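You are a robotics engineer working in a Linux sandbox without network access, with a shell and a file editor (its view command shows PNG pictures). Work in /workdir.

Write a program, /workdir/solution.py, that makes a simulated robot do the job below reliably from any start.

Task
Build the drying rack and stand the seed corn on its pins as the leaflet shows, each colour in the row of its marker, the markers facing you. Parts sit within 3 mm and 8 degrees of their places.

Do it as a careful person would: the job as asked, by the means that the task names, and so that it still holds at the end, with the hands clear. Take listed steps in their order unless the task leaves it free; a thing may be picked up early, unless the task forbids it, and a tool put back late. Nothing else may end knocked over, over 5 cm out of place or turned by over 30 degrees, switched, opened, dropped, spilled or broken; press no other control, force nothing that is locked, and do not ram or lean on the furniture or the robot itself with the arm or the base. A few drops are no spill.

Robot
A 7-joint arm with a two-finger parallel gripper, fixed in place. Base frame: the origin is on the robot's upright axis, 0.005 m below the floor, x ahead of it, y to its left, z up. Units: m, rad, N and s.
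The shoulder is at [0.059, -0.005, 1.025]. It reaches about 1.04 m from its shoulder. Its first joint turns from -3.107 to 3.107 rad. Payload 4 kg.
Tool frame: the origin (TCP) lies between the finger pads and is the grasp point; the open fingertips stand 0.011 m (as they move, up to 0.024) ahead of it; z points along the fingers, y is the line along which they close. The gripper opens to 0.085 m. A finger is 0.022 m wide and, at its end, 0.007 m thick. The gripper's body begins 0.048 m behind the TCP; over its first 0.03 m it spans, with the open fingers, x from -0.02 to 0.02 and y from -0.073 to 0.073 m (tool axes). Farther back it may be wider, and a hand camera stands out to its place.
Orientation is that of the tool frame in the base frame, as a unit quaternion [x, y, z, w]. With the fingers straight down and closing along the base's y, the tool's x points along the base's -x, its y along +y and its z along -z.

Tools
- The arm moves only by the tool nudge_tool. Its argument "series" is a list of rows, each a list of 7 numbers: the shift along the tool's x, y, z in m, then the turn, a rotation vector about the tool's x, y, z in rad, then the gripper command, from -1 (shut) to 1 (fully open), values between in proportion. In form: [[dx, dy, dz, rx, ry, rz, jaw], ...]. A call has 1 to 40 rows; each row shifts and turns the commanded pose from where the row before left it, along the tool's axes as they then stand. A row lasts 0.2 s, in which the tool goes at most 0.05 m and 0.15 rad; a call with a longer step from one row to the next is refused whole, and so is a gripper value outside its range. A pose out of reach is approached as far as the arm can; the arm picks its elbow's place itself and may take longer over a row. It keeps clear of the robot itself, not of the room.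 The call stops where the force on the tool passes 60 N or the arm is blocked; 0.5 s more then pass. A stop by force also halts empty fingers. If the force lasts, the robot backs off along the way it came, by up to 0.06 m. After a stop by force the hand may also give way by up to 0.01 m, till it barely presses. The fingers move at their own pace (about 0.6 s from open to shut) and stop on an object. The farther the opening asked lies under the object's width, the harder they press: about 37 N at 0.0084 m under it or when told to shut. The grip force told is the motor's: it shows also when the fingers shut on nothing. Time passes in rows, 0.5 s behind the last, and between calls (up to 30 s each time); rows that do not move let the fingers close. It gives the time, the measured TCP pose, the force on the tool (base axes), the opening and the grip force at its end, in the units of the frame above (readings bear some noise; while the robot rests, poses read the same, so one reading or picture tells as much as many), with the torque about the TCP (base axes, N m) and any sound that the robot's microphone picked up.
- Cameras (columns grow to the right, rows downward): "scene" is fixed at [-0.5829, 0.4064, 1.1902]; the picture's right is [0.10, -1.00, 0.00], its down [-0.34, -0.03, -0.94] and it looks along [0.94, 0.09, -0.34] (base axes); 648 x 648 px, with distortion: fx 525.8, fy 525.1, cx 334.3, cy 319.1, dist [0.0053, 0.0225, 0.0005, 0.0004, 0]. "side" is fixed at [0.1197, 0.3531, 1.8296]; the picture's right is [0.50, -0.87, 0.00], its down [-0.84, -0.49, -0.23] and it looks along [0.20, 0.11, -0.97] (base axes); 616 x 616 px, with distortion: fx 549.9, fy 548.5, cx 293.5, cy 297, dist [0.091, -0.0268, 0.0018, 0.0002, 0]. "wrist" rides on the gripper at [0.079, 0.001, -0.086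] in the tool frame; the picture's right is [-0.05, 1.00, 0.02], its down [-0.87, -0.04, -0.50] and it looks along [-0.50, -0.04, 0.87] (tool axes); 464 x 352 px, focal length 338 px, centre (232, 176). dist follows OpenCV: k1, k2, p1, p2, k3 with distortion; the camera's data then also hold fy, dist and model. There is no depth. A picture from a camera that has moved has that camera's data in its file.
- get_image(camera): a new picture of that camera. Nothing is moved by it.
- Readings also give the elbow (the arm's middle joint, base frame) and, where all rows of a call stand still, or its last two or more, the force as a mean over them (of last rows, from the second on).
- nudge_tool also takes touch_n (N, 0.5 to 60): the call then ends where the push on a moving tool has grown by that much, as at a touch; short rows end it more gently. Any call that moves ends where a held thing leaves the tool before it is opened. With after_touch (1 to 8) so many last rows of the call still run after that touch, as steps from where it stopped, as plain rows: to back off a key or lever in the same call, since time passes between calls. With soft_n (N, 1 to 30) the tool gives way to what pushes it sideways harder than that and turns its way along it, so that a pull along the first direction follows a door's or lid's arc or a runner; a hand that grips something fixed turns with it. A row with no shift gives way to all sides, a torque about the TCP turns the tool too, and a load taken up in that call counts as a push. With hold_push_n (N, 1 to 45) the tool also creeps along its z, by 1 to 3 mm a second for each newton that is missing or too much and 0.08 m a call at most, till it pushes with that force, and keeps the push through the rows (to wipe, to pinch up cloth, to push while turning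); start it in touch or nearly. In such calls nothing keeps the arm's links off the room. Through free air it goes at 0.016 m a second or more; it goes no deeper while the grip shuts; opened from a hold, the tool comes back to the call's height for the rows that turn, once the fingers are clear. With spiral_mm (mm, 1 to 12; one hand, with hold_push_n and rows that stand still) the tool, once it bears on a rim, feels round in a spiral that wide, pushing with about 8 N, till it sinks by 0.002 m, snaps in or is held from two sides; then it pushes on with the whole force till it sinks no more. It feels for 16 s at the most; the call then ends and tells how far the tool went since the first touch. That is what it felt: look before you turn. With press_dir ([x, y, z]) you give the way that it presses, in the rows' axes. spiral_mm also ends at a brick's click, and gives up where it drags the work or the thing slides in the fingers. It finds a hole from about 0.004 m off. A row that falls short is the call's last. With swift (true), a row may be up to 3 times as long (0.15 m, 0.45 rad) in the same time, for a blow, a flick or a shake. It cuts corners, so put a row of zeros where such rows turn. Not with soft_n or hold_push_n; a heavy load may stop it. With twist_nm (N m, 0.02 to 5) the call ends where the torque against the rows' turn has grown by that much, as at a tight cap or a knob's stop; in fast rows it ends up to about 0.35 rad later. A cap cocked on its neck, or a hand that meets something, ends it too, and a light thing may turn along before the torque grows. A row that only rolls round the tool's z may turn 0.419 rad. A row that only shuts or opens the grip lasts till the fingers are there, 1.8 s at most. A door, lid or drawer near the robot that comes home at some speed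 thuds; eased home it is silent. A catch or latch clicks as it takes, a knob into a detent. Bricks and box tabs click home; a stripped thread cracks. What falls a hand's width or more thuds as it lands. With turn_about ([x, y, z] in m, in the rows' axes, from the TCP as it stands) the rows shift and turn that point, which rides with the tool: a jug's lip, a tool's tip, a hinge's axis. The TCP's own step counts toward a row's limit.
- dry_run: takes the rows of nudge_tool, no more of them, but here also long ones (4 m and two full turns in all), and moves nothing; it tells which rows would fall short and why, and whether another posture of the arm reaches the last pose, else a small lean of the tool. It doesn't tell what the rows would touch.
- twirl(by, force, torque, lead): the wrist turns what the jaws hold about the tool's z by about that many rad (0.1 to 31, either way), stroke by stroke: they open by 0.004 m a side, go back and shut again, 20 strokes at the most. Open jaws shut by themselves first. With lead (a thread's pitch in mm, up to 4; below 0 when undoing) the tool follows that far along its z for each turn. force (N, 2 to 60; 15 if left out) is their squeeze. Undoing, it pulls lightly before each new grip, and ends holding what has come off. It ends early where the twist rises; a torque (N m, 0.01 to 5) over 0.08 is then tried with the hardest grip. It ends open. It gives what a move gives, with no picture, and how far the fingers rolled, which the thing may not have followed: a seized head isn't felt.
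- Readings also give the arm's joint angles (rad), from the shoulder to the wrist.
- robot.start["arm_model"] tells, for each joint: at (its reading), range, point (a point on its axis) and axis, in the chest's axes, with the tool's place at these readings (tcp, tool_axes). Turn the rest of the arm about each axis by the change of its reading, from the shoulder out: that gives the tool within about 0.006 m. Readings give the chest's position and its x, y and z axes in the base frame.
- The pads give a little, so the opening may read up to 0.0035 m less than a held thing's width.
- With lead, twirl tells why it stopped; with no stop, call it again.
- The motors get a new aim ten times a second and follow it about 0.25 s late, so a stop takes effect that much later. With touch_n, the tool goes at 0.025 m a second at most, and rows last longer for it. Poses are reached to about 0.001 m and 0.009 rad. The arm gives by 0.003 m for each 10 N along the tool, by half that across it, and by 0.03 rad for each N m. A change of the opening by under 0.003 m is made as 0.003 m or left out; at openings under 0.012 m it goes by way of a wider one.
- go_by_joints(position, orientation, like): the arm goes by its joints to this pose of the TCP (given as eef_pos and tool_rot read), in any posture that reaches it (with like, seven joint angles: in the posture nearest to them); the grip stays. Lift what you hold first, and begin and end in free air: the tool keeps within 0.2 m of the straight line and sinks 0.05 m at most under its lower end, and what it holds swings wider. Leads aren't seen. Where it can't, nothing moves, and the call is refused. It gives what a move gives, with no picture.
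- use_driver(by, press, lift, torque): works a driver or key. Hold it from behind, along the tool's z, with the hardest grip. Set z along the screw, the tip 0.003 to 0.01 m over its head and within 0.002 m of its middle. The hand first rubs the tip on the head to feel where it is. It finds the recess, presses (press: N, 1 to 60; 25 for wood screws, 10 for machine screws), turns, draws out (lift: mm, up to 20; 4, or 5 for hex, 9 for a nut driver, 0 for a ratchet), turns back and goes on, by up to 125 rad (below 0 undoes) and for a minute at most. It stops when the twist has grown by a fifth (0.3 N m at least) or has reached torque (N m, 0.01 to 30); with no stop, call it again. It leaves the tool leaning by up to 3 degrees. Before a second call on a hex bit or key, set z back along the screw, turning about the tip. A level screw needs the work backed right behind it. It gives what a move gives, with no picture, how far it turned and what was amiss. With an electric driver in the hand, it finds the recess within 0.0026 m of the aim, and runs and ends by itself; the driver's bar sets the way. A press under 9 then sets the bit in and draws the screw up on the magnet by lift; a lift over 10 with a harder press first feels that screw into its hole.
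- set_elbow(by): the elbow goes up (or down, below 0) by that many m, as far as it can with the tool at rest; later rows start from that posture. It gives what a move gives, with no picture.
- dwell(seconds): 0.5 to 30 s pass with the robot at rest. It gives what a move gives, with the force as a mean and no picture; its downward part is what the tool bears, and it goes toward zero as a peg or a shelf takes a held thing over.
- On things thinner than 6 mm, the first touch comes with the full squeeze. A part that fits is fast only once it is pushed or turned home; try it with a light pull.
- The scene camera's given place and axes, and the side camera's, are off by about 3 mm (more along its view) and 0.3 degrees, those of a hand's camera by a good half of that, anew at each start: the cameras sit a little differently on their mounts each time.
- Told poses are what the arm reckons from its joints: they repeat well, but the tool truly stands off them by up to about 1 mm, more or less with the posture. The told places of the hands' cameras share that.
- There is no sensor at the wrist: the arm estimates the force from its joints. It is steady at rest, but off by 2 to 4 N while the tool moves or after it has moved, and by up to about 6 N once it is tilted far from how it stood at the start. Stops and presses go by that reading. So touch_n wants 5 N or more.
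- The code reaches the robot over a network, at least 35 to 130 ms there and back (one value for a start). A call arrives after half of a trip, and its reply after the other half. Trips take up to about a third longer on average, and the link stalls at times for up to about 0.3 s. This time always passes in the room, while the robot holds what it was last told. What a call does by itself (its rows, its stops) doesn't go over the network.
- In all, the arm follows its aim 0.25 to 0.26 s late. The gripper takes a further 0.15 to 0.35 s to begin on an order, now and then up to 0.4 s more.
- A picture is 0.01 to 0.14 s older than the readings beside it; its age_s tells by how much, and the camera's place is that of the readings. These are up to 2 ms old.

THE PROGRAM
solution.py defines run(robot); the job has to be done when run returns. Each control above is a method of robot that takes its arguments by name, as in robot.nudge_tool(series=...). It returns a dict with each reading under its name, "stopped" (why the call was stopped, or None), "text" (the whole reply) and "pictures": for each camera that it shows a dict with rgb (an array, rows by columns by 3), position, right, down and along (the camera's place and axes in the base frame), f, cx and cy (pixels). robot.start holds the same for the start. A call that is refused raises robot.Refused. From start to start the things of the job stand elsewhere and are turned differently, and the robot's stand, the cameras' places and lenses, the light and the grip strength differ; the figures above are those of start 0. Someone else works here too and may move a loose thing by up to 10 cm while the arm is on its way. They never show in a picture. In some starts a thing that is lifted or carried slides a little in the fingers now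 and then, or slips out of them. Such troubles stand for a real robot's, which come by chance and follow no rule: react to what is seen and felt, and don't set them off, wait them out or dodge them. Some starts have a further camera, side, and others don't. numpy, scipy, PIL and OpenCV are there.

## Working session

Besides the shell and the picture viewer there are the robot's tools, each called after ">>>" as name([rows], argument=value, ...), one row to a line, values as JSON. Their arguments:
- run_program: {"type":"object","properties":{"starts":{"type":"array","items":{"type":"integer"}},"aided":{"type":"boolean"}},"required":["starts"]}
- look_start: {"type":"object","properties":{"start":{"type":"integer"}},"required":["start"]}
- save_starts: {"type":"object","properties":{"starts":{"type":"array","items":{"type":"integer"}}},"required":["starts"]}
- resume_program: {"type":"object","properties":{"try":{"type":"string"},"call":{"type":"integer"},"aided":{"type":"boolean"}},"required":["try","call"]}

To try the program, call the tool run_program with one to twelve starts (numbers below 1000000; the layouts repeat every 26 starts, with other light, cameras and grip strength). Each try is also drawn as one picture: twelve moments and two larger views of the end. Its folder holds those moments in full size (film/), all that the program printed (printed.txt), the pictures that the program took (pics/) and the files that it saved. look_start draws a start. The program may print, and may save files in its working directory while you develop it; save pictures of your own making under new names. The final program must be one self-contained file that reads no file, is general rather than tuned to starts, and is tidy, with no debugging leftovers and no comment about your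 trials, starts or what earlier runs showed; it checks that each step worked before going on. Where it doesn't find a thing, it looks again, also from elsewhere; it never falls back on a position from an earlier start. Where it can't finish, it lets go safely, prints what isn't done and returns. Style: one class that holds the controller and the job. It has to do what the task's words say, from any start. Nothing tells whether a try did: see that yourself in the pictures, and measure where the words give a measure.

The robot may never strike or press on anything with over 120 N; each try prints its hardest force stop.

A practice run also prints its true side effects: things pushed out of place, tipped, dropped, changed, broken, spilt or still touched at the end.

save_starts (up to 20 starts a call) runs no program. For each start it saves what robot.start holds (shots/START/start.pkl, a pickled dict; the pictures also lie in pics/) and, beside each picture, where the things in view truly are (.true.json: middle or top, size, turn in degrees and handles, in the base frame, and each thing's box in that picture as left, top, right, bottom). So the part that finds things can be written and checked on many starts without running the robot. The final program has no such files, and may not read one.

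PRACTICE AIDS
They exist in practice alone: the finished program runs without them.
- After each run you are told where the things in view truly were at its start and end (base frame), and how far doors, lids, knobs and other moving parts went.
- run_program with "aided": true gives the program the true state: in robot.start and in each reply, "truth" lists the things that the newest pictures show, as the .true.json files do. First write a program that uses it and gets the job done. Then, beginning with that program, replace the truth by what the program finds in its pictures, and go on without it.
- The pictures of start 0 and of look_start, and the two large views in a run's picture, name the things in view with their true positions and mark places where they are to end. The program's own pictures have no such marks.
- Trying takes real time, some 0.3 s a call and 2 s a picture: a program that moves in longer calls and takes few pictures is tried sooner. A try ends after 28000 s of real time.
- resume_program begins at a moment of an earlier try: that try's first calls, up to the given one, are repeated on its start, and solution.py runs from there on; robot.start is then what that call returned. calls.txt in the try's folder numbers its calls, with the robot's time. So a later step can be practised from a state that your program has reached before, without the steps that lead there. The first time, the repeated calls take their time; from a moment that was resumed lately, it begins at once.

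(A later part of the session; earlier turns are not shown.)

```bash
cd /workdir; ls runs/003_start0 runs/003_start0/pics; head -c 300 runs/003_start0/printed.txt; echo; sed -n 3,40p runs/003_start0/printed.txt | cut -c1-260; head -5 runs/003_start0/calls.txt | cut -c1-200; python3 -c "
import pickle,cv2,numpy as np
S=pickle.load(open('runs/003_start0/shots.pkl','rb'))
ims=[cv2.resize(o['pictures']['wrist']['rgb'][:,:,::-1],None,fx=2,fy=2,interpolation=cv2.INTER_CUBIC) for n,o in S]
cv2.imwrite('v/a.png',np.vstack([np.hstack([ims[1],ims[4]]),np.hstack([ims[5],ims[7]])]))
cv2.imwrite('v/b.png',np.vstack([np.hstack([ims[8],ims[9]]),np.hstack([ims[11],ims[14]])]))
print(S[9][1]['truth'][:2])
"
```

```text
runs/003_start0:
calls.txt
film
film.png
pics
printed.txt
shots.pkl
solution.py

runs/003_start0/pics:
000_scene.json
000_scene.png
000_side.json
000_side.png
000_wrist.json
000_wrist.png
003_wrist.json
003_wrist.png
006_wrist.json
006_wrist.png
008_wrist.json
008_wrist.png
010_wrist.json
010_wrist.png
013_wrist.json
013_wrist.png
015_wrist.json
015_wrist.png
017_wrist.json
017_wrist.png
020_wrist.json
020_wrist.png
023_wrist.json
023_wrist.png
026_wrist.json
026_wrist.png
028_wrist.json
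028_wrist.png
030_wrist.json
030_wrist.png
033_wrist.json
033_wrist.png
037_wrist.json
037_wrist.png
039_wrist.json
039_wrist.png
dict_keys(['stopped', 'text', 'time', 'eef_pos', 'tool_rot', 'ft_force', 'torque', 'gripper_width', 'gripper_force', 'joint angles', 'elbow', 'chest position', 'chest axes', 'truth', 'pictures', 'arm_model'])
[{'name': 'drying rack base', 'centre': [0.312, 0.536, 0.753], 'size': [0.307, 0.192, 0.017
go [0.35 0.35 1.05] err [0.  0.8 0.2] [-0.0002 -0.0045  0.0005] [0.293, 0.527, -0.986, 1.381, 0.435, 1.464, 2.702] [0.6, -0.2, -0.5] [] 1.1
time: 2.0
eef_pos: [0.35, 0.3508, 1.0502]
tool_rot: [-0.399, 0.917, -0.001, -0.002]
ft_force: [0.6, -0.2, -0.5]
torque: [0.08, 0.15, -0.15]
gripper_width: 0.0853
gripper_force: 0.1
joint angles: [0.293, 0.527, -0.986, 1.381, 0.435, 1.464, 2.702]
elbow: [0.2611, 0.0519, 1.3909]
joints allow a turn about the tool's z of: [6.283, -0.873]
chest position: [0.0001, -0.0001, 1.0247]
chest axes: [[1.0, 0.0, -0.0001], [0.0, 1.0, 0.0], [0.0001, 0.0, 1.0]]
dict_keys(['stopped', 'text', 'time', 'eef_pos', 'tool_rot', 'ft_force', 'torque', 'gripper_width', 'gripper_force', 'joint angles', 'elbow', "joints allow a turn about the tool's z of", 'chest position', 'chest axes', 'truth', 'pictures'])
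go [0.2902 0.5597 1.0951] err [-0.6 -0.6 -0.7] [-0.0066  0.0007 -0.0015] [0.841, 0.663, -0.878, 0.998, 0.663, 1.464, 2.466] [0.1, -1.3, 0.6] [] 1.1
shot leaf 0.3641536235809326
taken dict_keys(['stopped', 'text', 'taken', 'truth', 'pictures'])
go [0.3578 0.6321 0.9961] err [ 0.8 -0.5  2.3] [0.0032 0.0006 0.0044] [0.902, 0.922, -0.803, 0.787, 0.747, 1.379, 2.576] [0.5, 0.2, -0.8] [] 1.1
shot leaf2 0.6108858585357666
go [0.3404 0.7748 0.9875] err [  7.8 -67.1   4.6] [0.0077 0.005  0.0038] [1.213, 1.206, -0.717, 0.019, 0.796, 1.665, 2.815] [0.0, 0.5, -0.3] [] 1.4
shot leafz 0.453460693359375
go [0.4209 0.6998 0.9875] err [-61.    5.2   2.3] [ 0.0061  0.0069 -0.0023] [1.197, 1.21, -0.717, 0.019, 0.792, 1.658, 2.826] [-0.4, 0.5, 1.1] [] 0.5
shot leafz 0.32538390159606934
go [0.5013 0.6247 0.9875] err [-0.   0.1  0.3] [0.0002 0.0015 0.0021] [0.923, 1.169, -0.712, 0.145, 0.714, 1.599, 3.004] [0.9, -0.1, 0.6] [] 1.1
shot leafz 0.632042646408081
go [0.2954 0.7265 0.8995] err [ 0.7  0.2 -0. ] [0.0002 0.0015 0.0021] [1.169, 1.159, -0.641, 0.504, 0.726, 1.344, 2.539] [1.0, 0.0, -0.6] [] 1.4
shot leafz 0.37616896629333496
go [0.3759 0.6515 0.8995] err [-0.8 -0.2  0.1] [0.0038 0.0032 0.0017] [0.909, 1.031, -0.705, 0.859, 0.744, 1.183, 2.553] [0.0, -0.3, 0.3] [] 0.7
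shot leafz 0.4003884792327881
go [0.4563 0.5765 0.8995] err [ 0.3 -0.9  0.3] [-0.0061 -0.0012 -0.0042] [0.696, 0.977, -0.73, 1.0, 0.726, 1.117, 2.663] [-0.9, 0.6, 0.6] [] 0.6
shot leafz 0.7066774368286133
go [0.3  0.45 1.05] err [0.5 0.6 0.3] [ 0.0018  0.0008 -0.0013] [0.642, 0.623, -0.855, 1.173, 0.456, 1.532, 2.545] [0.5, -0.4, -1.0] [] 1.5
go [0.2829 0.5143 0.995 ] err [-0.6  0.2  1.1] [-0.0004 -0.0051  0.0002] [0.894, 0.967, -0.789, 0.684, 0.469, 1.864, 2.627] [2.0, 2.0, 1.1] [] 0.7
shot base 0.40389442443847656
go [0.1026 0.6939 0.954 ] err [ 56.6 -58.1  12.8] [-0.002  -0.0261 -0.0007] [1.358, 1.236, -0.682, 0.016, 0.548, 2.053, 2.595] [1.6, 0.7, -0.6] [] 1.0
shot rails 0.7858545780181885
go [0.0303 0.7684 0.927 ] err [ 129.4 -132.6   40. ] [-0.0004 -0.0254  0.0021] [1.356, 1.236, -0.682, 0.019, 0.546, 2.053, 2.595] [1.6, 0.4, -0.4] [] 0.5
shot sides 0.289165735244751
1 2.0 s nudge_tool
2 3.8 s nudge_tool
3 3.8 s get_image
4 6.0 s nudge_tool
5 6.1 s get_image
[{'name': 'drying rack base', 'centre': [0.312, 0.536, 0.753], 'size': [0.307, 0.192, 0.017], 'yaw': -129.0, 'tilt': 0, 'foot_top_z': [0.745, 0.762]}, {'name': 'stepped side', 'centre': [0.038, 0.8, 0.795], 'size': [0.01, 0.163, 0.084], 'yaw': 139.0, 'tilt': 0, 'foot_top_z': [0.752, 0.837]}]
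```

View /workdir/v/a.png

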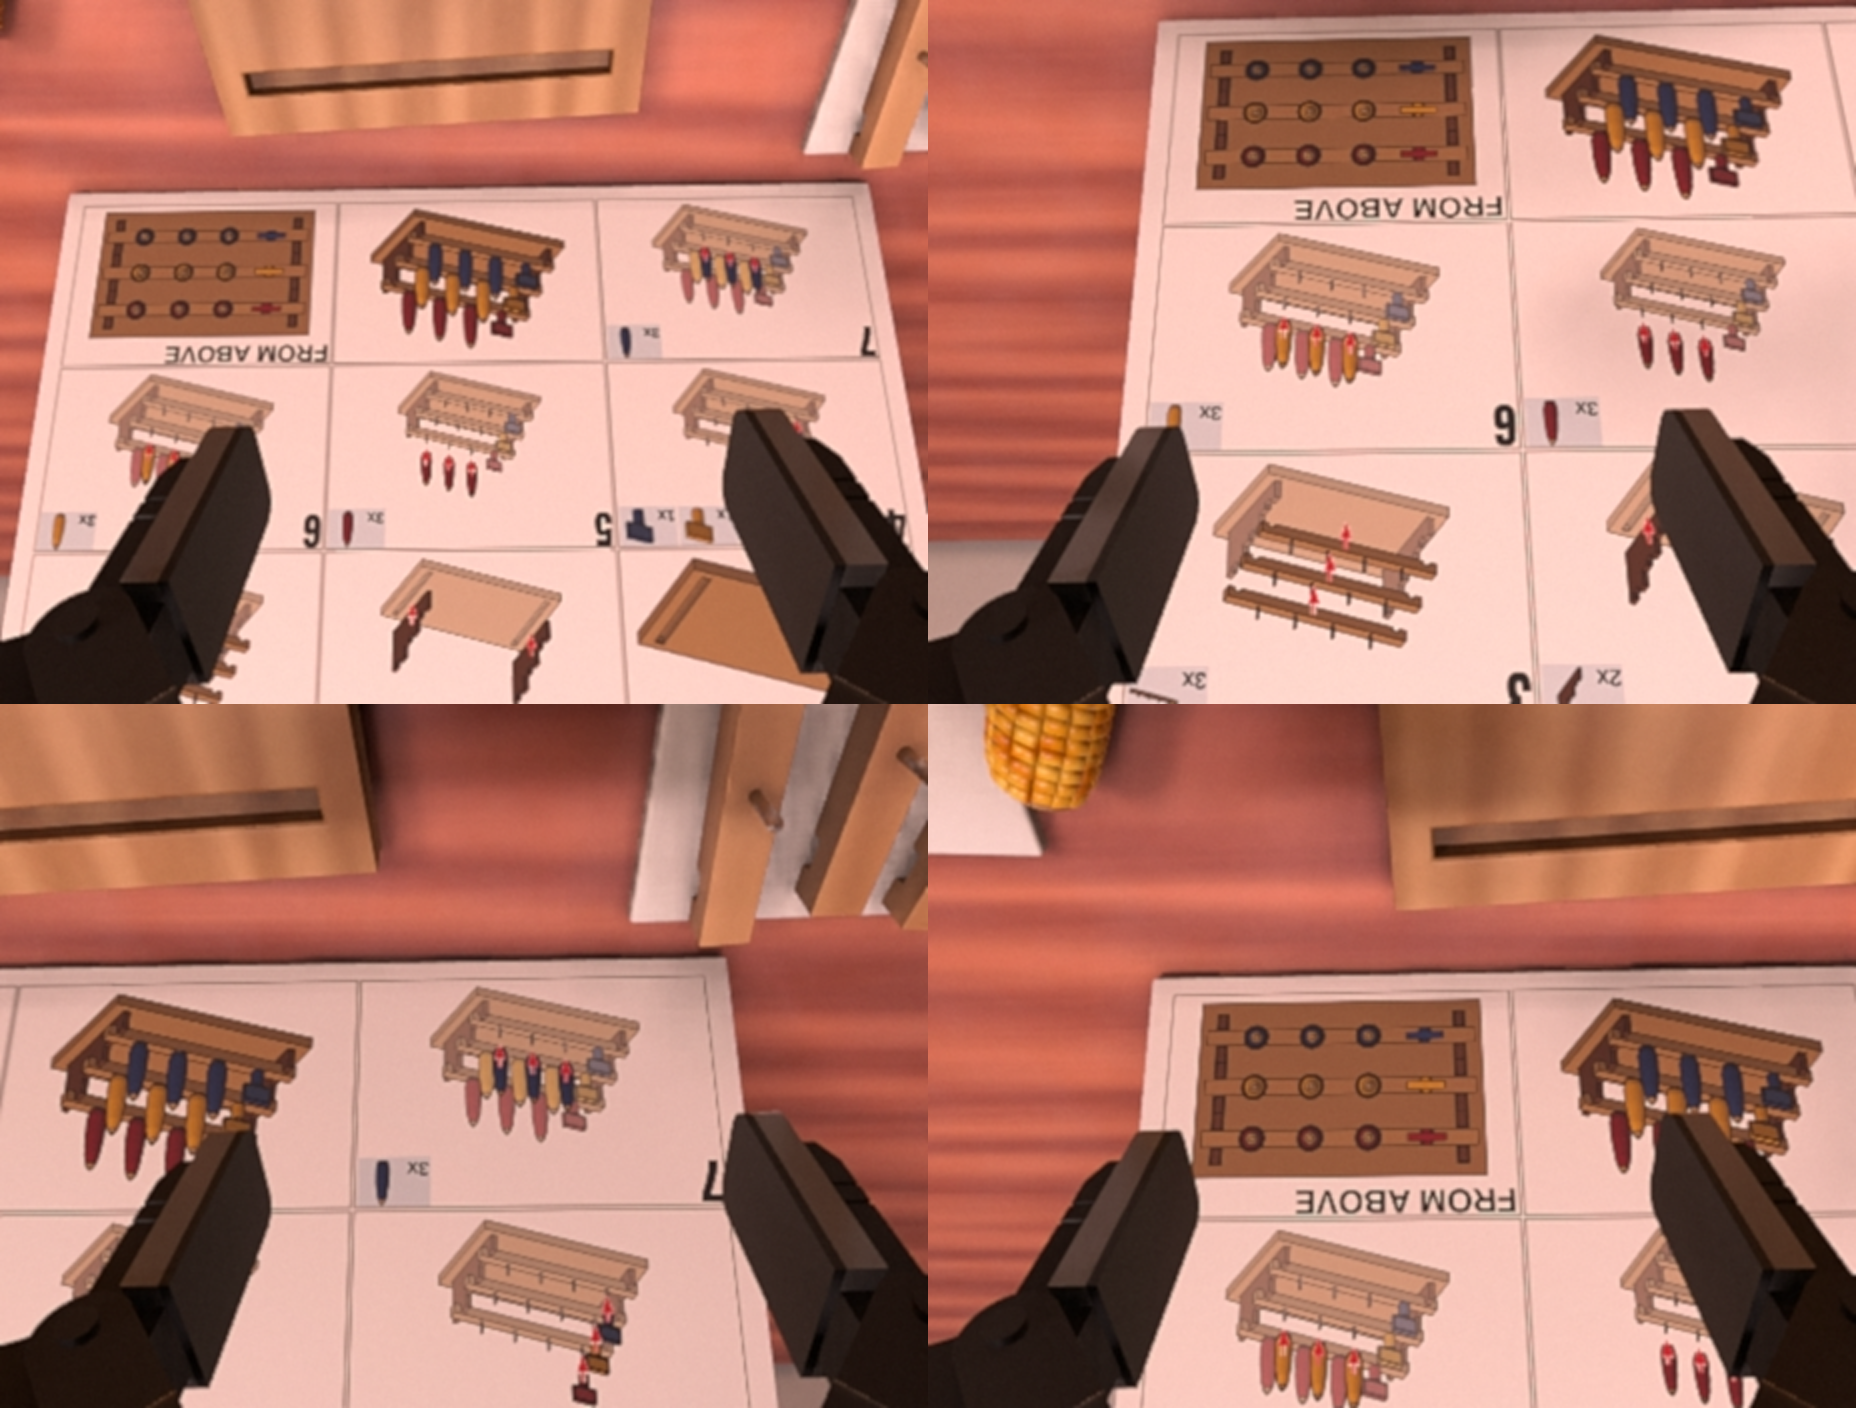

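View /workdir/v/b.png

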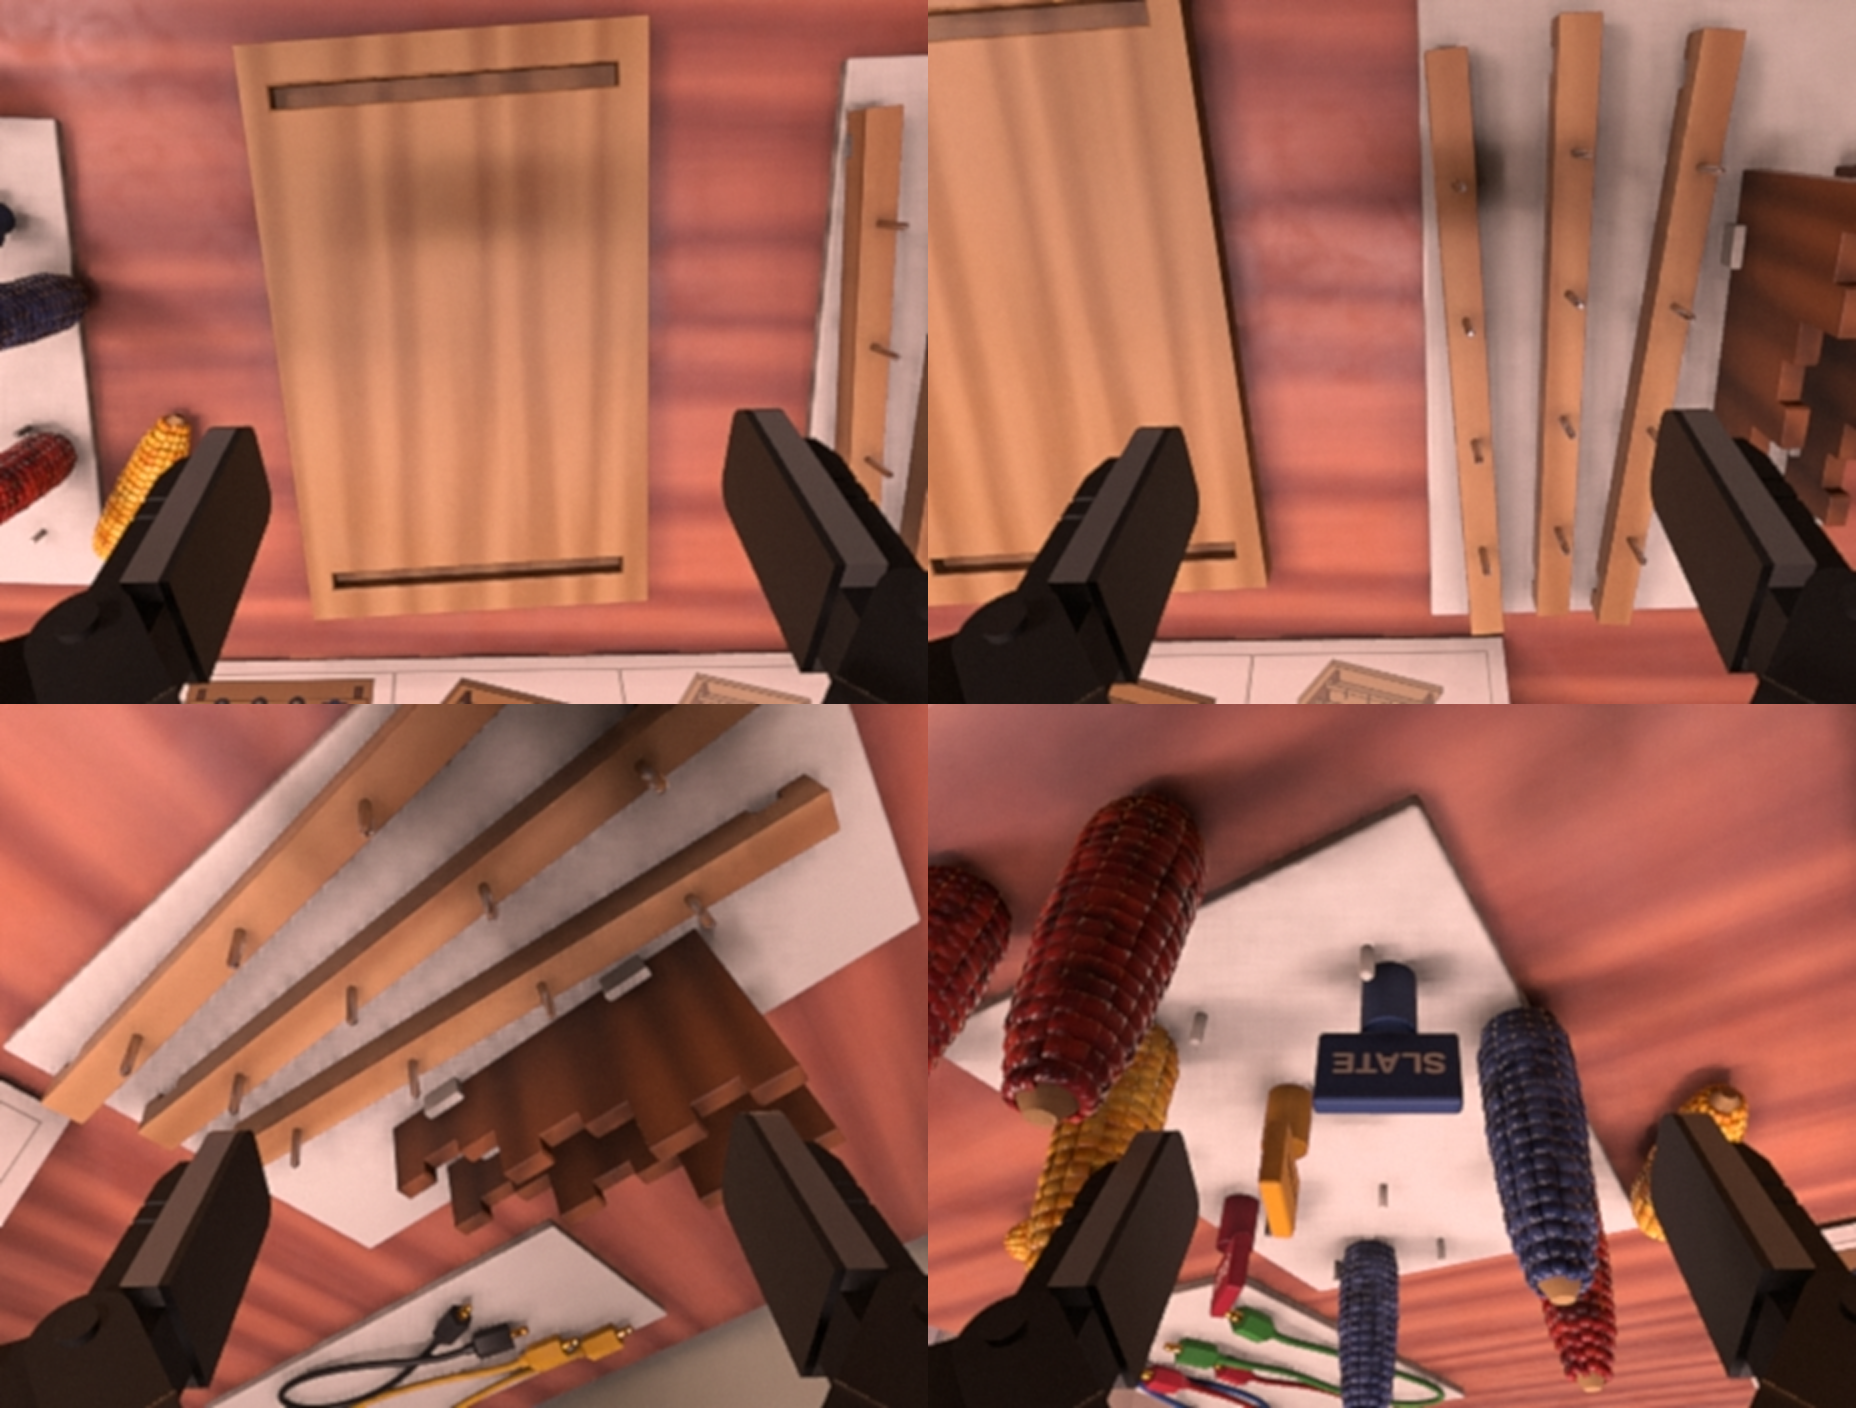

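```bash
cd /workdir; cat > lib0.py <<'E'
import numpy as np, cv2, pickle, time
from scipy.spatial.transform import Rotation as Rot
D=np.radians
def rv(v): return Rot.from_rotvec(v).as_matrix()
def rz(a): return rv([0,0,a])
def hd(a): return np.array([np.cos(a),np.sin(a),0])
Z=np.array([0,0,1.])
FLIP=np.diag([1.,-1,-1])
def wrap(a): return (a+np.pi)%(2*np.pi)-np.pi
def tool(yaw,lean=0,towards=None):
    """camera side toward yaw; fingers lean toward heading `towards`"""
    towards=yaw if towards is None else towards
    return rv(np.cross(-Z,hd(towards))*lean)@rz(yaw)@FLIP
def split(R):
    ax=np.cross(-Z,R[:,2]); n=np.linalg.norm(ax)
    sw=ax/max(n,1e-9)*np.arctan2(n,-R[2,2])
    x=rv(-sw)@R[:,0]
    return sw,np.arctan2(x[1],x[0])
SH=np.array([.059,0,1.025])
def waz(p,R):
    w=p-.31*R[:,2]-SH; return np.arctan2(w[1],w[0])
class A:
    def __init__(s,robot):
        s.r=robot; s.upd(robot.start); s.jaw=1; s.n=0; s.verbose=1
        w=robot.start['pictures'].get('wrist') or robot.get_image(camera='wrist')['pictures']['wrist']
        s.cp=s.R.T@(w['position']-s.p); s.cR=s.R.T@np.array([w['right'],w['down'],w['along']]).T
        s.shots=[]; s.pc=s.p; s.Rc=s.R
    def upd(s,o):
        s.o=o; s.p=np.array(o['eef_pos']); s.R=Rot.from_quat(o['tool_rot']).as_matrix(); return o
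    def rows(s,p,R,step=.04,turn=.12):
        s0,y0=split(s.Rc); s1,y1=split(R)
        a0=waz(s.pc,s.Rc)+s.o['joint angles'][6]; y0=a0+wrap(y0-a0)
        a1=waz(p,R); y1=a1+wrap(y1-a1)
        if abs(wrap(y1-y0))<.2: y1=y0+wrap(y1-y0)
        d=p-s.pc
        n=int(max(1,np.ceil(np.linalg.norm(d)/step),np.ceil((np.linalg.norm(s1-s0)+abs(y1-y0))/turn)))
        Rs=[rv(s0+(s1-s0)*i/n)@rz(y0+(y1-y0)*i/n)@FLIP for i in range(n+1)]
        return [list(map(float,[*(Rs[i].T@d/n),*Rot.from_matrix(Rs[i].T@Rs[i+1]).as_rotvec(),s.jaw])) for i in range(n)]
    def go(s,p,R=None,step=.04,turn=.12,**k):
        R=s.Rc if R is None else R; p=np.array(p,float)
        rows=s.rows(p,R,step,turn)
        for i in range(0,len(rows),40):
            s.upd(s.r.nudge_tool(series=rows[i:i+40],**k))
            if s.o['stopped']: print('STOP',s.o['stopped']); break
        s.pc,s.Rc=(s.p,s.R) if s.o['stopped'] or np.linalg.norm(s.p-p)>.005 else (p,R)
        if s.verbose: print('go',np.round(p,4),'err',np.round((s.p-p)*1000,1),np.round(Rot.from_matrix(s.R.T@R).as_rotvec()*1000),np.round(s.o['joint angles'],2),s.o['ft_force'],s.o['gripper_width'],s.o['time'])
        if np.linalg.norm(s.p-p)>.005 and not s.o['stopped']: print(s.o['text'][:300])
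        return s.o
    def grip(s,w,n=1):
        s.jaw=float(np.clip(w/.0425-1,-1,1)); s.upd(s.r.nudge_tool(series=[[0,0,0,0,0,0,s.jaw]]*n))
        if s.verbose: print('grip',w,s.o['gripper_width'],s.o['gripper_force'],s.o['ft_force'],s.o['time'])
    def shot(s,name,cam='wrist'):
        o=s.r.get_image(camera=cam); s.shots.append((name,o['pictures'][cam],{k:v for k,v in s.o.items() if k not in('pictures','truth')},o.get('truth'))); return o
    def save(s): pickle.dump(s.shots,open('shots.pkl','wb'))
    def look(s,target,dist,az,el,flip=False):
        """camera looks at target, heading az, pitched down by el"""
        al=np.array([np.cos(az)*np.cos(el),np.sin(az)*np.cos(el),-np.sin(el)])
        ri=np.array([np.sin(az),-np.cos(az),0])*(-1 if flip else 1); dn=np.cross(al,ri)
        R=np.array([ri,dn,al]).T@s.cR.T
        R=Rot.from_matrix(R).as_matrix()
        return s.go(np.array(target)-dist*al-R@s.cp,R)
E
cat lib0.py > solution.py; cat >> solution.py <<'E'
def run(robot):
    a=A(robot)
    az=D(49)
    a.go([.35,.35,1.05],tool(az)); print(a.o['text'])
    for i in range(3): a.go(a.pc)
    for i in range(8): a.go(a.pc+[.0003,0,0])
    for i in range(8): a.go(a.pc+[0,-.0003,0])
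    print(robot.dry_run(series=[[0.5,0,0,0,0,0,1]]))
    print(robot.dry_run(series=[[0.05,0,0,0,0,0,1]]))
    B=np.array([.312,.536,.76])
    a.look(B,.35,az,D(90)); a.shot('base')
    a.go(B+[0,0,.12],tool(az))
    for w in (.085,.07,.055,.04,.03,.02,.01,0):
        a.grip(w); a.shot('f')
    a.grip(.085)
    a.look(B-.128*hd(D(51)),.16,az,D(90)); a.shot('slot')
    a.look([.134,.718,.77],.3,az+.4,D(80)); a.shot('rails')
    a.look([.05,.78,.79],.22,az+.6,D(75)); a.shot('sides')
    a.look([.069,.773,.81],.2,az+D(80),D(45)); a.shot('sides2')
    a.look([.174,.698,.80],.25,az+D(80),D(45)); a.shot('rails2')
    a.look([.10,.60,.785],.16,az+D(80),D(50)); a.shot('rails3')
    a.go([.3,.45,1.0],tool(az))
    a.look([.49,.475,.76],.2,az,D(90)); a.shot('ear')
    a.go([.44,.455,.80],tool(D(201),D(-35))); a.shot('earend')
    a.go([.44,.455,1.])
    a.go([.56,.50,1.],tool(D(21)))
    a.go([.56,.50,.8],tool(D(21),D(-12))); a.shot('earend2')
    a.go([.5,.455,1.],tool(D(21)))
    a.go([.62,.26,1.],tool(D(127)))
    a.go([.61,.27,.86],tool(D(127),D(-30))); a.shot('earend3')
    a.go([.5,.3,1.],tool(D(21)))
    a.go([.48,.34,.87],tool(D(18),D(-20))); a.shot('mback')
    a.go([.5,.3,1.],tool(D(21)))
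    a.save()
E
cat > mont.py <<'E'
import cv2,numpy as np
def mont(ims,fn,cols=3,sc=1.5,rgb=True,labels=None):
    ims=[cv2.resize(np.ascontiguousarray(i[:,:,::-1] if rgb else i),None,fx=sc,fy=sc,interpolation=cv2.INTER_CUBIC if sc>=1 else cv2.INTER_AREA) for i in ims]
    h=max(i.shape[0] for i in ims); w=max(i.shape[1] for i in ims)
    ims=[cv2.copyMakeBorder(i,0,h-i.shape[0],0,w-i.shape[1],0) for i in ims]
    for k,i in enumerate(ims): cv2.putText(i,str(labels[k] if labels else k),(4,16),0,.55,(0,255,255),1)
    while len(ims)%cols: ims.append(np.zeros_like(ims[0]))
    cv2.imwrite(fn,np.vstack([np.hstack(ims[i:i+cols]) for i in range(0,len(ims),cols)]))
E
```

```text
(no output)
```

>>> run_program(starts=[0], aided=true)

```text
start 0: the program ran to its end; ended at 93 s after 71 calls; force stops 0; side effects: none; picture: runs/004_start0/film.png
truly, at the start (base frame, m): drying rack base middle [0.312, 0.536, 0.753], turned -129.0 degrees; stepped side middle [0.038, 0.8, 0.795], turned 139.0 degrees; stepped side middle [0.069, 0.773, 0.795], turned 139.0 degrees; pin rail middle [0.104, 0.754, 0.772], turned -136.0 degrees; blue name marker middle [0.438, 0.328, 0.777], turned -72.0 degrees; blue corn ear middle [0.627, 0.378, 0.798], turned -32.0 degrees; blue corn ear middle [0.526, 0.16, 0.79], turned 2.0 degrees; blue corn ear middle [0.445, 0.377, 0.798], turned 4.0 degrees; pin rail middle [0.134, 0.718, 0.772], turned -131.0 degrees; yellow name marker middle [0.507, 0.311, 0.777], turned 17.0 degrees; yellow corn ear middle [0.49, 0.475, 0.76], turned 111.0 degrees; yellow corn ear middle [0.638, 0.237, 0.76], turned -143.0 degrees; yellow corn ear middle [0.49, 0.255, 0.798], turned -11.0 degrees; pin rail middle [0.174, 0.698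, 0.772], turned -127.0 degrees; red name marker middle [0.597, 0.306, 0.777], turned 175.0 degrees; red corn ear middle [0.452, 0.204, 0.79], turned -19.0 degrees
truly, at the end (base frame, m): drying rack base middle [0.312, 0.536, 0.753], turned -129.0 degrees; stepped side middle [0.038, 0.8, 0.795], turned 139.0 degrees; stepped side middle [0.069, 0.773, 0.795], turned 139.0 degrees; pin rail middle [0.104, 0.754, 0.772], turned -136.0 degrees; blue name marker middle [0.438, 0.328, 0.777], turned -72.0 degrees; blue corn ear middle [0.627, 0.378, 0.798], turned -32.0 degrees; blue corn ear middle [0.526, 0.16, 0.79], turned 2.0 degrees; blue corn ear middle [0.445, 0.377, 0.798], turned 3.0 degrees; pin rail middle [0.134, 0.718, 0.772], turned -131.0 degrees; yellow name marker middle [0.507, 0.311, 0.777], turned 17.0 degrees; yellow corn ear middle [0.49, 0.475, 0.76], turned 111.0 degrees; yellow corn ear middle [0.638, 0.237, 0.76], turned -143.0 degrees; yellow corn ear middle [0.49, 0.255, 0.798], turned -11.0 degrees; pin rail middle [0.174, 0.698, 0.772], turned -127.0 degrees; red name marker middle [0.597, 0.306, 0.777], turned 175.0 degrees; red corn ear middle [0.452, 0.204, 0.79], turned -19.0 degrees
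. -6.] [ 0.52  1.61 -1.29  1.46 -0.04  0.24  1.75] [2.6, 0.4, -1.1] 0.0853 48.5
go [0.2514 0.6128 0.8777] err [-1.3 -0.2 -0.8] [-2. -0. -5.] [ 0.21  1.55 -1.28  1.5  -0.01  0.52  1.74] [1.9, 0.6, -0.9] 0.0853 51.0
go [0.1364 0.5654 0.8035] err [-0.7 -0.4 -0.9] [-3. -6. -3.] [ 0.22  1.62 -1.18  1.87  0.06  0.1   1.77] [2.6, 0.2, -0.2] 0.0853 53.2
go [0.3  0.45 1.  ] err [-0.5  0.5 -0.8] [-2.  4.  3.] [ 1.04  0.52 -0.07  1.32  0.04  1.31 -0.25] [-1.9, 0.0, 0.2] 0.0853 58.5
go [0.4777 0.4509 0.8462] err [-0.2  0.4 -1.2] [-0.  0.  1.] [ 0.79  0.67 -0.04  1.78  0.15  0.17 -0.05] [-0.8, -0.6, -0.1] 0.0853 60.4
go [0.44  0.455 0.8  ] err [-0.4  0.7 -0.9] [-4. -3.  6.] [1.27 0.78 0.3  1.86 1.3  0.19 1.16] [0.3, -1.4, 0.7] 0.0853 65.9
go [0.44  0.455 1.   ] err [-0.6  0.3 -0.9] [ 0. -2.  4.] [ 0.92  0.44 -0.22  1.66  0.78  0.72  1.91] [-0.8, -0.5, -0.2] 0.0853 67.6
go [0.56 0.5  1.  ] err [-12.4  -3.8  -1.7] [  9. -60. 304.] [ 0.81  1.16  0.15  0.04 -0.12  1.89 -0.12] [-0.4, 0.8, -0.8] 0.0853 74.4
time: 74.4
eef_pos: [0.5476, 0.4962, 0.9983]
tool_rot: [0.944, 0.329, 0.03, -0.001]
ft_force: [-0.4, 0.8, -0.8]
torque: [-0.16, -0.02, -0.13]
gripper_width: 0.0853
gripper_force: 0.0
joint angles: [0.806, 1.157, 0.148, 0.038, -0.119, 1.89, -0.12]
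elbow: [0.3309, 0.2749, 1.1929]
out of reach, approac
go [0.56 0.5  0.8 ] err [-10.9  -3.8 138.7] [  23. -196.  206.] [ 0.79  1.24  0.27  0.03 -0.27  1.88 -0.21] [-0.7, 0.8, 1.5] 0.0853 77.5
time: 77.5
eef_pos: [0.5491, 0.4962, 0.9387]
tool_rot: [0.959, 0.283, -0.006, 0.002]
ft_force: [-0.7, 0.8, 1.5]
torque: [-0.14, -0.13, -0.09]
gripper_width: 0.0853
gripper_force: 0.0
joint angles: [0.794, 1.244, 0.269, 0.031, -0.271, 1.878, -0.211]
elbow: [0.3439, 0.281, 1.1579]
out of reach, approa
go [0.5   0.455 1.   ] err [-0.2 -1.5  0. ] [-7.  3. -5.] [ 0.89  0.86  0.3   0.7  -0.24  1.61 -0.33] [0.1, 0.7, -0.7] 0.0853 79.2
go [0.62 0.26 1.  ] err [ 0.7 -1.  -1.3] [-1. -6.  2.] [ 0.41  0.81 -0.05  0.79  0.03  1.55  1.77] [0.5, 2.3, -0.3] 0.0853 83.1
go [0.61 0.27 0.86] err [ 0.9 -1.1 -2.4] [ 3. -8. -4.] [0.79 0.9  0.19 1.2  0.42 1.09 1.34] [-1.3, 1.4, -0.6] 0.0853 85.4
go [0.5 0.3 1. ] err [ 0.4 -1.7 -0.9] [-4. -3. -2.] [ 0.83  0.58  0.44  1.25 -0.24  1.36 -0.04] [1.3, -0.7, 0.0] 0.0853 90.1
go [0.48 0.34 0.87] err [ 0.8 -0.6 -0.3] [-6.  0.  5.] [ 0.75  0.97  0.35  0.97 -0.35  1.59 -0.13] [0.7, 0.8, 1.6] 0.0853 91.5
go [0.5 0.3 1. ] err [ 0.6 -1.8 -0.8] [-8.  1. -2.] [ 0.82  0.58  0.43  1.25 -0.24  1.36 -0.04] [0.1, 1.5, 0.5] 0.0853 93.1
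```

```bash
cd /workdir; sed -n 1,52p runs/004_start0/printed.txt | cut -c1-420 | grep -v '^chest\|^torque\|^elbow\|^ft_\|^gripper'; python3 -c "
import pickle
from mont import *
S=pickle.load(open('runs/004_start0/shots.pkl','rb'))
S=[s for i,s in enumerate(S) if i in (0,5,9,10,11,12,13,14,15,16,18,19)]
mont([s[1]['rgb'] for s in S],'v/a.png',3,1.4,labels=[s[0] for s in S])
S=pickle.load(open('runs/004_start0/shots.pkl','rb'))
print(S[17][2]['text'])
"
```

```text
go [0.35 0.35 1.05] err [-0.1 -0.1 -0.5] [-2.  5.  2.] [ 0.61  0.39 -0.39  1.4   0.14  1.39 -0.15] [0.1, 0.2, 0.8] 0.0853 4.6
time: 4.6
eef_pos: [0.3499, 0.3499, 1.0495]
tool_rot: [0.91, 0.416, -0.003, 0.0]
joint angles: [0.614, 0.389, -0.391, 1.395, 0.145, 1.393, -0.15]
joints allow a turn about the tool's z of: [3.142, -4.014]
go [0.35 0.35 1.05] err [-0.3 -0.1 -0.6] [-2.  4.  5.] [ 0.61  0.39 -0.39  1.4   0.14  1.39 -0.15] [0.3, 0.4, 0.6] 0.0853 5.4
go [0.35 0.35 1.05] err [-0.3 -0.1 -0.5] [-2.  4.  5.] [ 0.61  0.39 -0.39  1.4   0.14  1.39 -0.15] [0.3, 0.3, 0.7] 0.0853 6.2
go [0.35 0.35 1.05] err [-0.3 -0.1 -0.6] [-2.  4.  5.] [ 0.61  0.39 -0.39  1.4   0.14  1.39 -0.15] [0.3, 0.4, 0.7] 0.0853 6.9
go [0.3503 0.35   1.05  ] err [-0.6 -0.1 -0.6] [-2.  4.  5.] [ 0.61  0.39 -0.39  1.4   0.14  1.39 -0.15] [0.2, 0.3, 0.6] 0.0853 7.7
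go [0.3506 0.35   1.05  ] err [ 0.1  0.1 -0.7] [-2.  4.  5.] [ 0.61  0.39 -0.39  1.39  0.14  1.39 -0.14] [-0.5, 0.1, 1.0] 0.0853 8.5
go [0.3509 0.35   1.05  ] err [-0.3  0.1 -0.9] [-2.  5.  5.] [ 0.61  0.39 -0.39  1.39  0.14  1.39 -0.14] [-0.6, 0.1, 1.1] 0.0853 9.3
go [0.3512 0.35   1.05  ] err [-0.6  0.1 -0.8] [-2.  4.  5.] [ 0.61  0.39 -0.39  1.39  0.14  1.39 -0.14] [-0.5, 0.1, 1.1] 0.0853 10.1
go [0.3515 0.35   1.05  ] err [-0.9  0.1 -0.8] [-2.  4.  5.] [ 0.61  0.39 -0.39  1.39  0.14  1.39 -0.14] [-0.5, 0.1, 1.0] 0.0853 10.8
go [0.3518 0.35   1.05  ] err [-0.   0.3 -0.8] [-2.  4.  5.] [ 0.61  0.39 -0.39  1.39  0.14  1.39 -0.14] [-0.3, 0.8, 0.3] 0.0853 11.6
go [0.3521 0.35   1.05  ] err [-0.4  0.3 -0.9] [-2.  4.  5.] [ 0.61  0.39 -0.39  1.39  0.14  1.39 -0.14] [-0.3, 0.8, 0.2] 0.0853 12.4
go [0.3524 0.35   1.05  ] err [-0.7  0.3 -0.8] [-2.  4.  5.] [ 0.61  0.39 -0.39  1.39  0.14  1.39 -0.14] [-0.3, 0.8, 0.2] 0.0853 13.2
go [0.3524 0.3497 1.05  ] err [-0.7  0.6 -0.8] [-2.  4.  5.] [ 0.61  0.39 -0.39  1.39  0.14  1.39 -0.14] [-0.3, 0.8, 0.2] 0.0853 14.0
go [0.3524 0.3494 1.05  ] err [-0.4 -0.3 -0.9] [-2.  4.  5.] [ 0.61  0.39 -0.39  1.4   0.14  1.39 -0.14] [-0.5, 2.1, -0.8] 0.0853 14.8
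go [0.3524 0.3491 1.05  ] err [-0.4  0.1 -0.8] [-2.  4.  5.] [ 0.61  0.39 -0.39  1.39  0.14  1.39 -0.14] [-0.4, 2.0, -0.8] 0.0853 15.6
go [0.3524 0.3488 1.05  ] err [-0.4  0.4 -0.8] [-2.  4.  5.] [ 0.61  0.39 -0.39  1.39  0.14  1.39 -0.14] [-0.4, 2.0, -0.9] 0.0853 16.4
go [0.3524 0.3485 1.05  ] err [-0.5 -0.5 -1. ] [-2.  4.  5.] [ 0.61  0.39 -0.39  1.4   0.14  1.39 -0.14] [-0.7, 2.2, -0.1] 0.0853 17.2
go [0.3524 0.3482 1.05  ] err [-0.5 -0.2 -0.9] [-2.  4.  5.] [ 0.61  0.39 -0.39  1.4   0.14  1.39 -0.14] [-0.6, 2.2, 0.0] 0.0853 17.9
go [0.3524 0.3479 1.05  ] err [-0.5  0.1 -0.9] [-2.  4.  5.] [ 0.61  0.39 -0.39  1.4   0.14  1.39 -0.14] [-0.6, 2.1, 0.0] 0.0853 18.7
go [0.3524 0.3476 1.05  ] err [-0.5  0.4 -0.9] [-2.  4.  5.] [ 0.61  0.39 -0.39  1.4   0.14  1.39 -0.14] [-0.7, 2.1, -0.1] 0.0853 19.5
{'stopped': None, 'text': 'would fall short: row 1 (row 1: joint 4 at its end (1 is at the shoulder); short by 0.3 m and 0.0 rad; no clear posture reaches the last pose from here)', 'would fall short': 'row 1 (row 1: joint 4 at its end (1 is at the shoulder); short by 0.3 m and 0.0 rad; no clear posture reaches the last pose from here)', 'truth': [{'name': 'drying rack base', 'centre': [0.312, 0.536, 0.753], 'size': 
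{'stopped': None, 'text': 'every row is in reach', 'every row is in reach': '', 'truth': [{'name': 'drying rack base', 'centre': [0.312, 0.536, 0.753], 'size': [0.307, 0.192, 0.017], 'yaw': -129.0, 'tilt': 0, 'foot_top_z': [0.745, 0.762]}, {'name': 'stepped side', 'centre': [0.038, 0.8, 0.795], 'size': [0.01, 0.163, 0.084], 'yaw': 139.0, 'tilt': 0, 'foot_top_z': [0.752, 0.837]}, {'name': 'stepped side', 'centre': [0.
go [0.2997 0.5119 0.9962] err [ 0.1 -0.2 -1.2] [ 1.  3. -1.] [ 1.04  0.38 -0.28  1.72  0.56  0.65 -0.75] [-0.1, -1.0, 1.0] 0.0853 21.2
go [0.312 0.536 0.88 ] err [-1.1 -0.3 -0.6] [3. 3. 5.] [ 0.96  0.84 -0.37  1.16  0.3   1.19 -0.46] [1.1, 1.4, -0.8] 0.0853 23.1
grip 0.085 0.0853 0.0 [1.2, 1.4, -0.7] 23.9
grip 0.07 0.07 0.0 [1.1, 1.3, -0.6] 25.1
grip 0.055 0.0551 0.1 [1.1, 1.3, -0.6] 26.4
grip 0.04 0.0401 0.0 [1.1, 1.4, -0.6] 27.7
grip 0.03 0.0299 0.0 [1.2, 1.4, -0.6] 28.8
grip 0.02 0.0201 0.0 [1.1, 1.4, -0.6] 30.0
grip 0.01 0.0099 0.1 [1.2, 1.5, -0.6] 31.3
grip 0 0.0 28.1 [1.2, 1.4, -0.6] 32.5
grip 0.085 0.0853 0.0 [1.2, 1.5, -0.6] 34.2
go [0.2191 0.4124 0.8062] err [-1.  -0.2 -0.2] [-6.  1.  4.] [ 1.91  0.66  0.73  2.35  0.66 -0.25 -1.17] [-0.1, -0.4, 0.0] 0.0853 36.6
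go [0.1221 0.6606 0.9488] err [-0.8 -0.5 -0.9] [-1.  3. -2.] [ 1.28  0.62 -0.47  1.66 -1.93 -0.52  1.89] [1.8, -1.8, -0.2] 0.0853 43.4
go [0.0504 0.7267 0.8858] err [-0.8 -0.5 -0.7] [-2. -1. -3.] [ 1.46  0.79 -0.3   1.6  -1.47 -0.33  1.52] [1.5, -0.8, 0.6] 0.0853 44.9
go [0.1241 0.7153 0.8524] err [-0.8 -0.5 -0.2] [ 1. -1. -6.] [ 0.52  1.61 -1.29  1.46 -0.04  0.24  1.75] [2.6, 0.4, -1.1] 0.0853 48.5
go [0.2514 0.6128 0.8777] err [-1.3 -0.2 -0.8] [-2. -0. -5.] [ 0.21  1.55 -1.28  1.5  -0.01  0.52  1.74] [1.9, 0.6, -0.9] 0.0853 51.0
go [0.1364 0.5654 0.8035] err [-0.7 -0.4 -0.9] [-3. -6. -3.] [ 0.22  1.62 -1.18  1.87  0.06  0.1   1.77] [2.6, 0.2, -0.2] 0.0853 53.2
go [0.3  0.45 1.  ] err [-0.5  0.5 -0.8] [-2.  4.  3.] [ 1.04  0.52 -0.07  1.32  0.04  1.31 -0.25] [-1.9, 0.0, 0.2] 0.0853 58.5
time: 77.5
eef_pos: [0.5491, 0.4962, 0.9387]
tool_rot: [0.959, 0.283, -0.006, 0.002]
ft_force: [-0.7, 0.8, 1.5]
torque: [-0.14, -0.13, -0.09]
gripper_width: 0.0853
gripper_force: 0.0
joint angles: [0.794, 1.244, 0.269, 0.031, -0.271, 1.878, -0.211]
elbow: [0.3439, 0.281, 1.1579]
out of reach, approached as far as the arm can: row 2 (row 2: joint 4 at its end (1 is at the shoulder); short by 0.019 m and 0.052 rad)
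joints allow a turn about the tool's z of: [2.793, -3.142]
chest position: [-0.0, -0.0001, 1.0247]
chest axes: [[1.0, 0.0, 0.0], [0.0, 1.0, 0.0], [0.0, 0.0, 1.0]]
```

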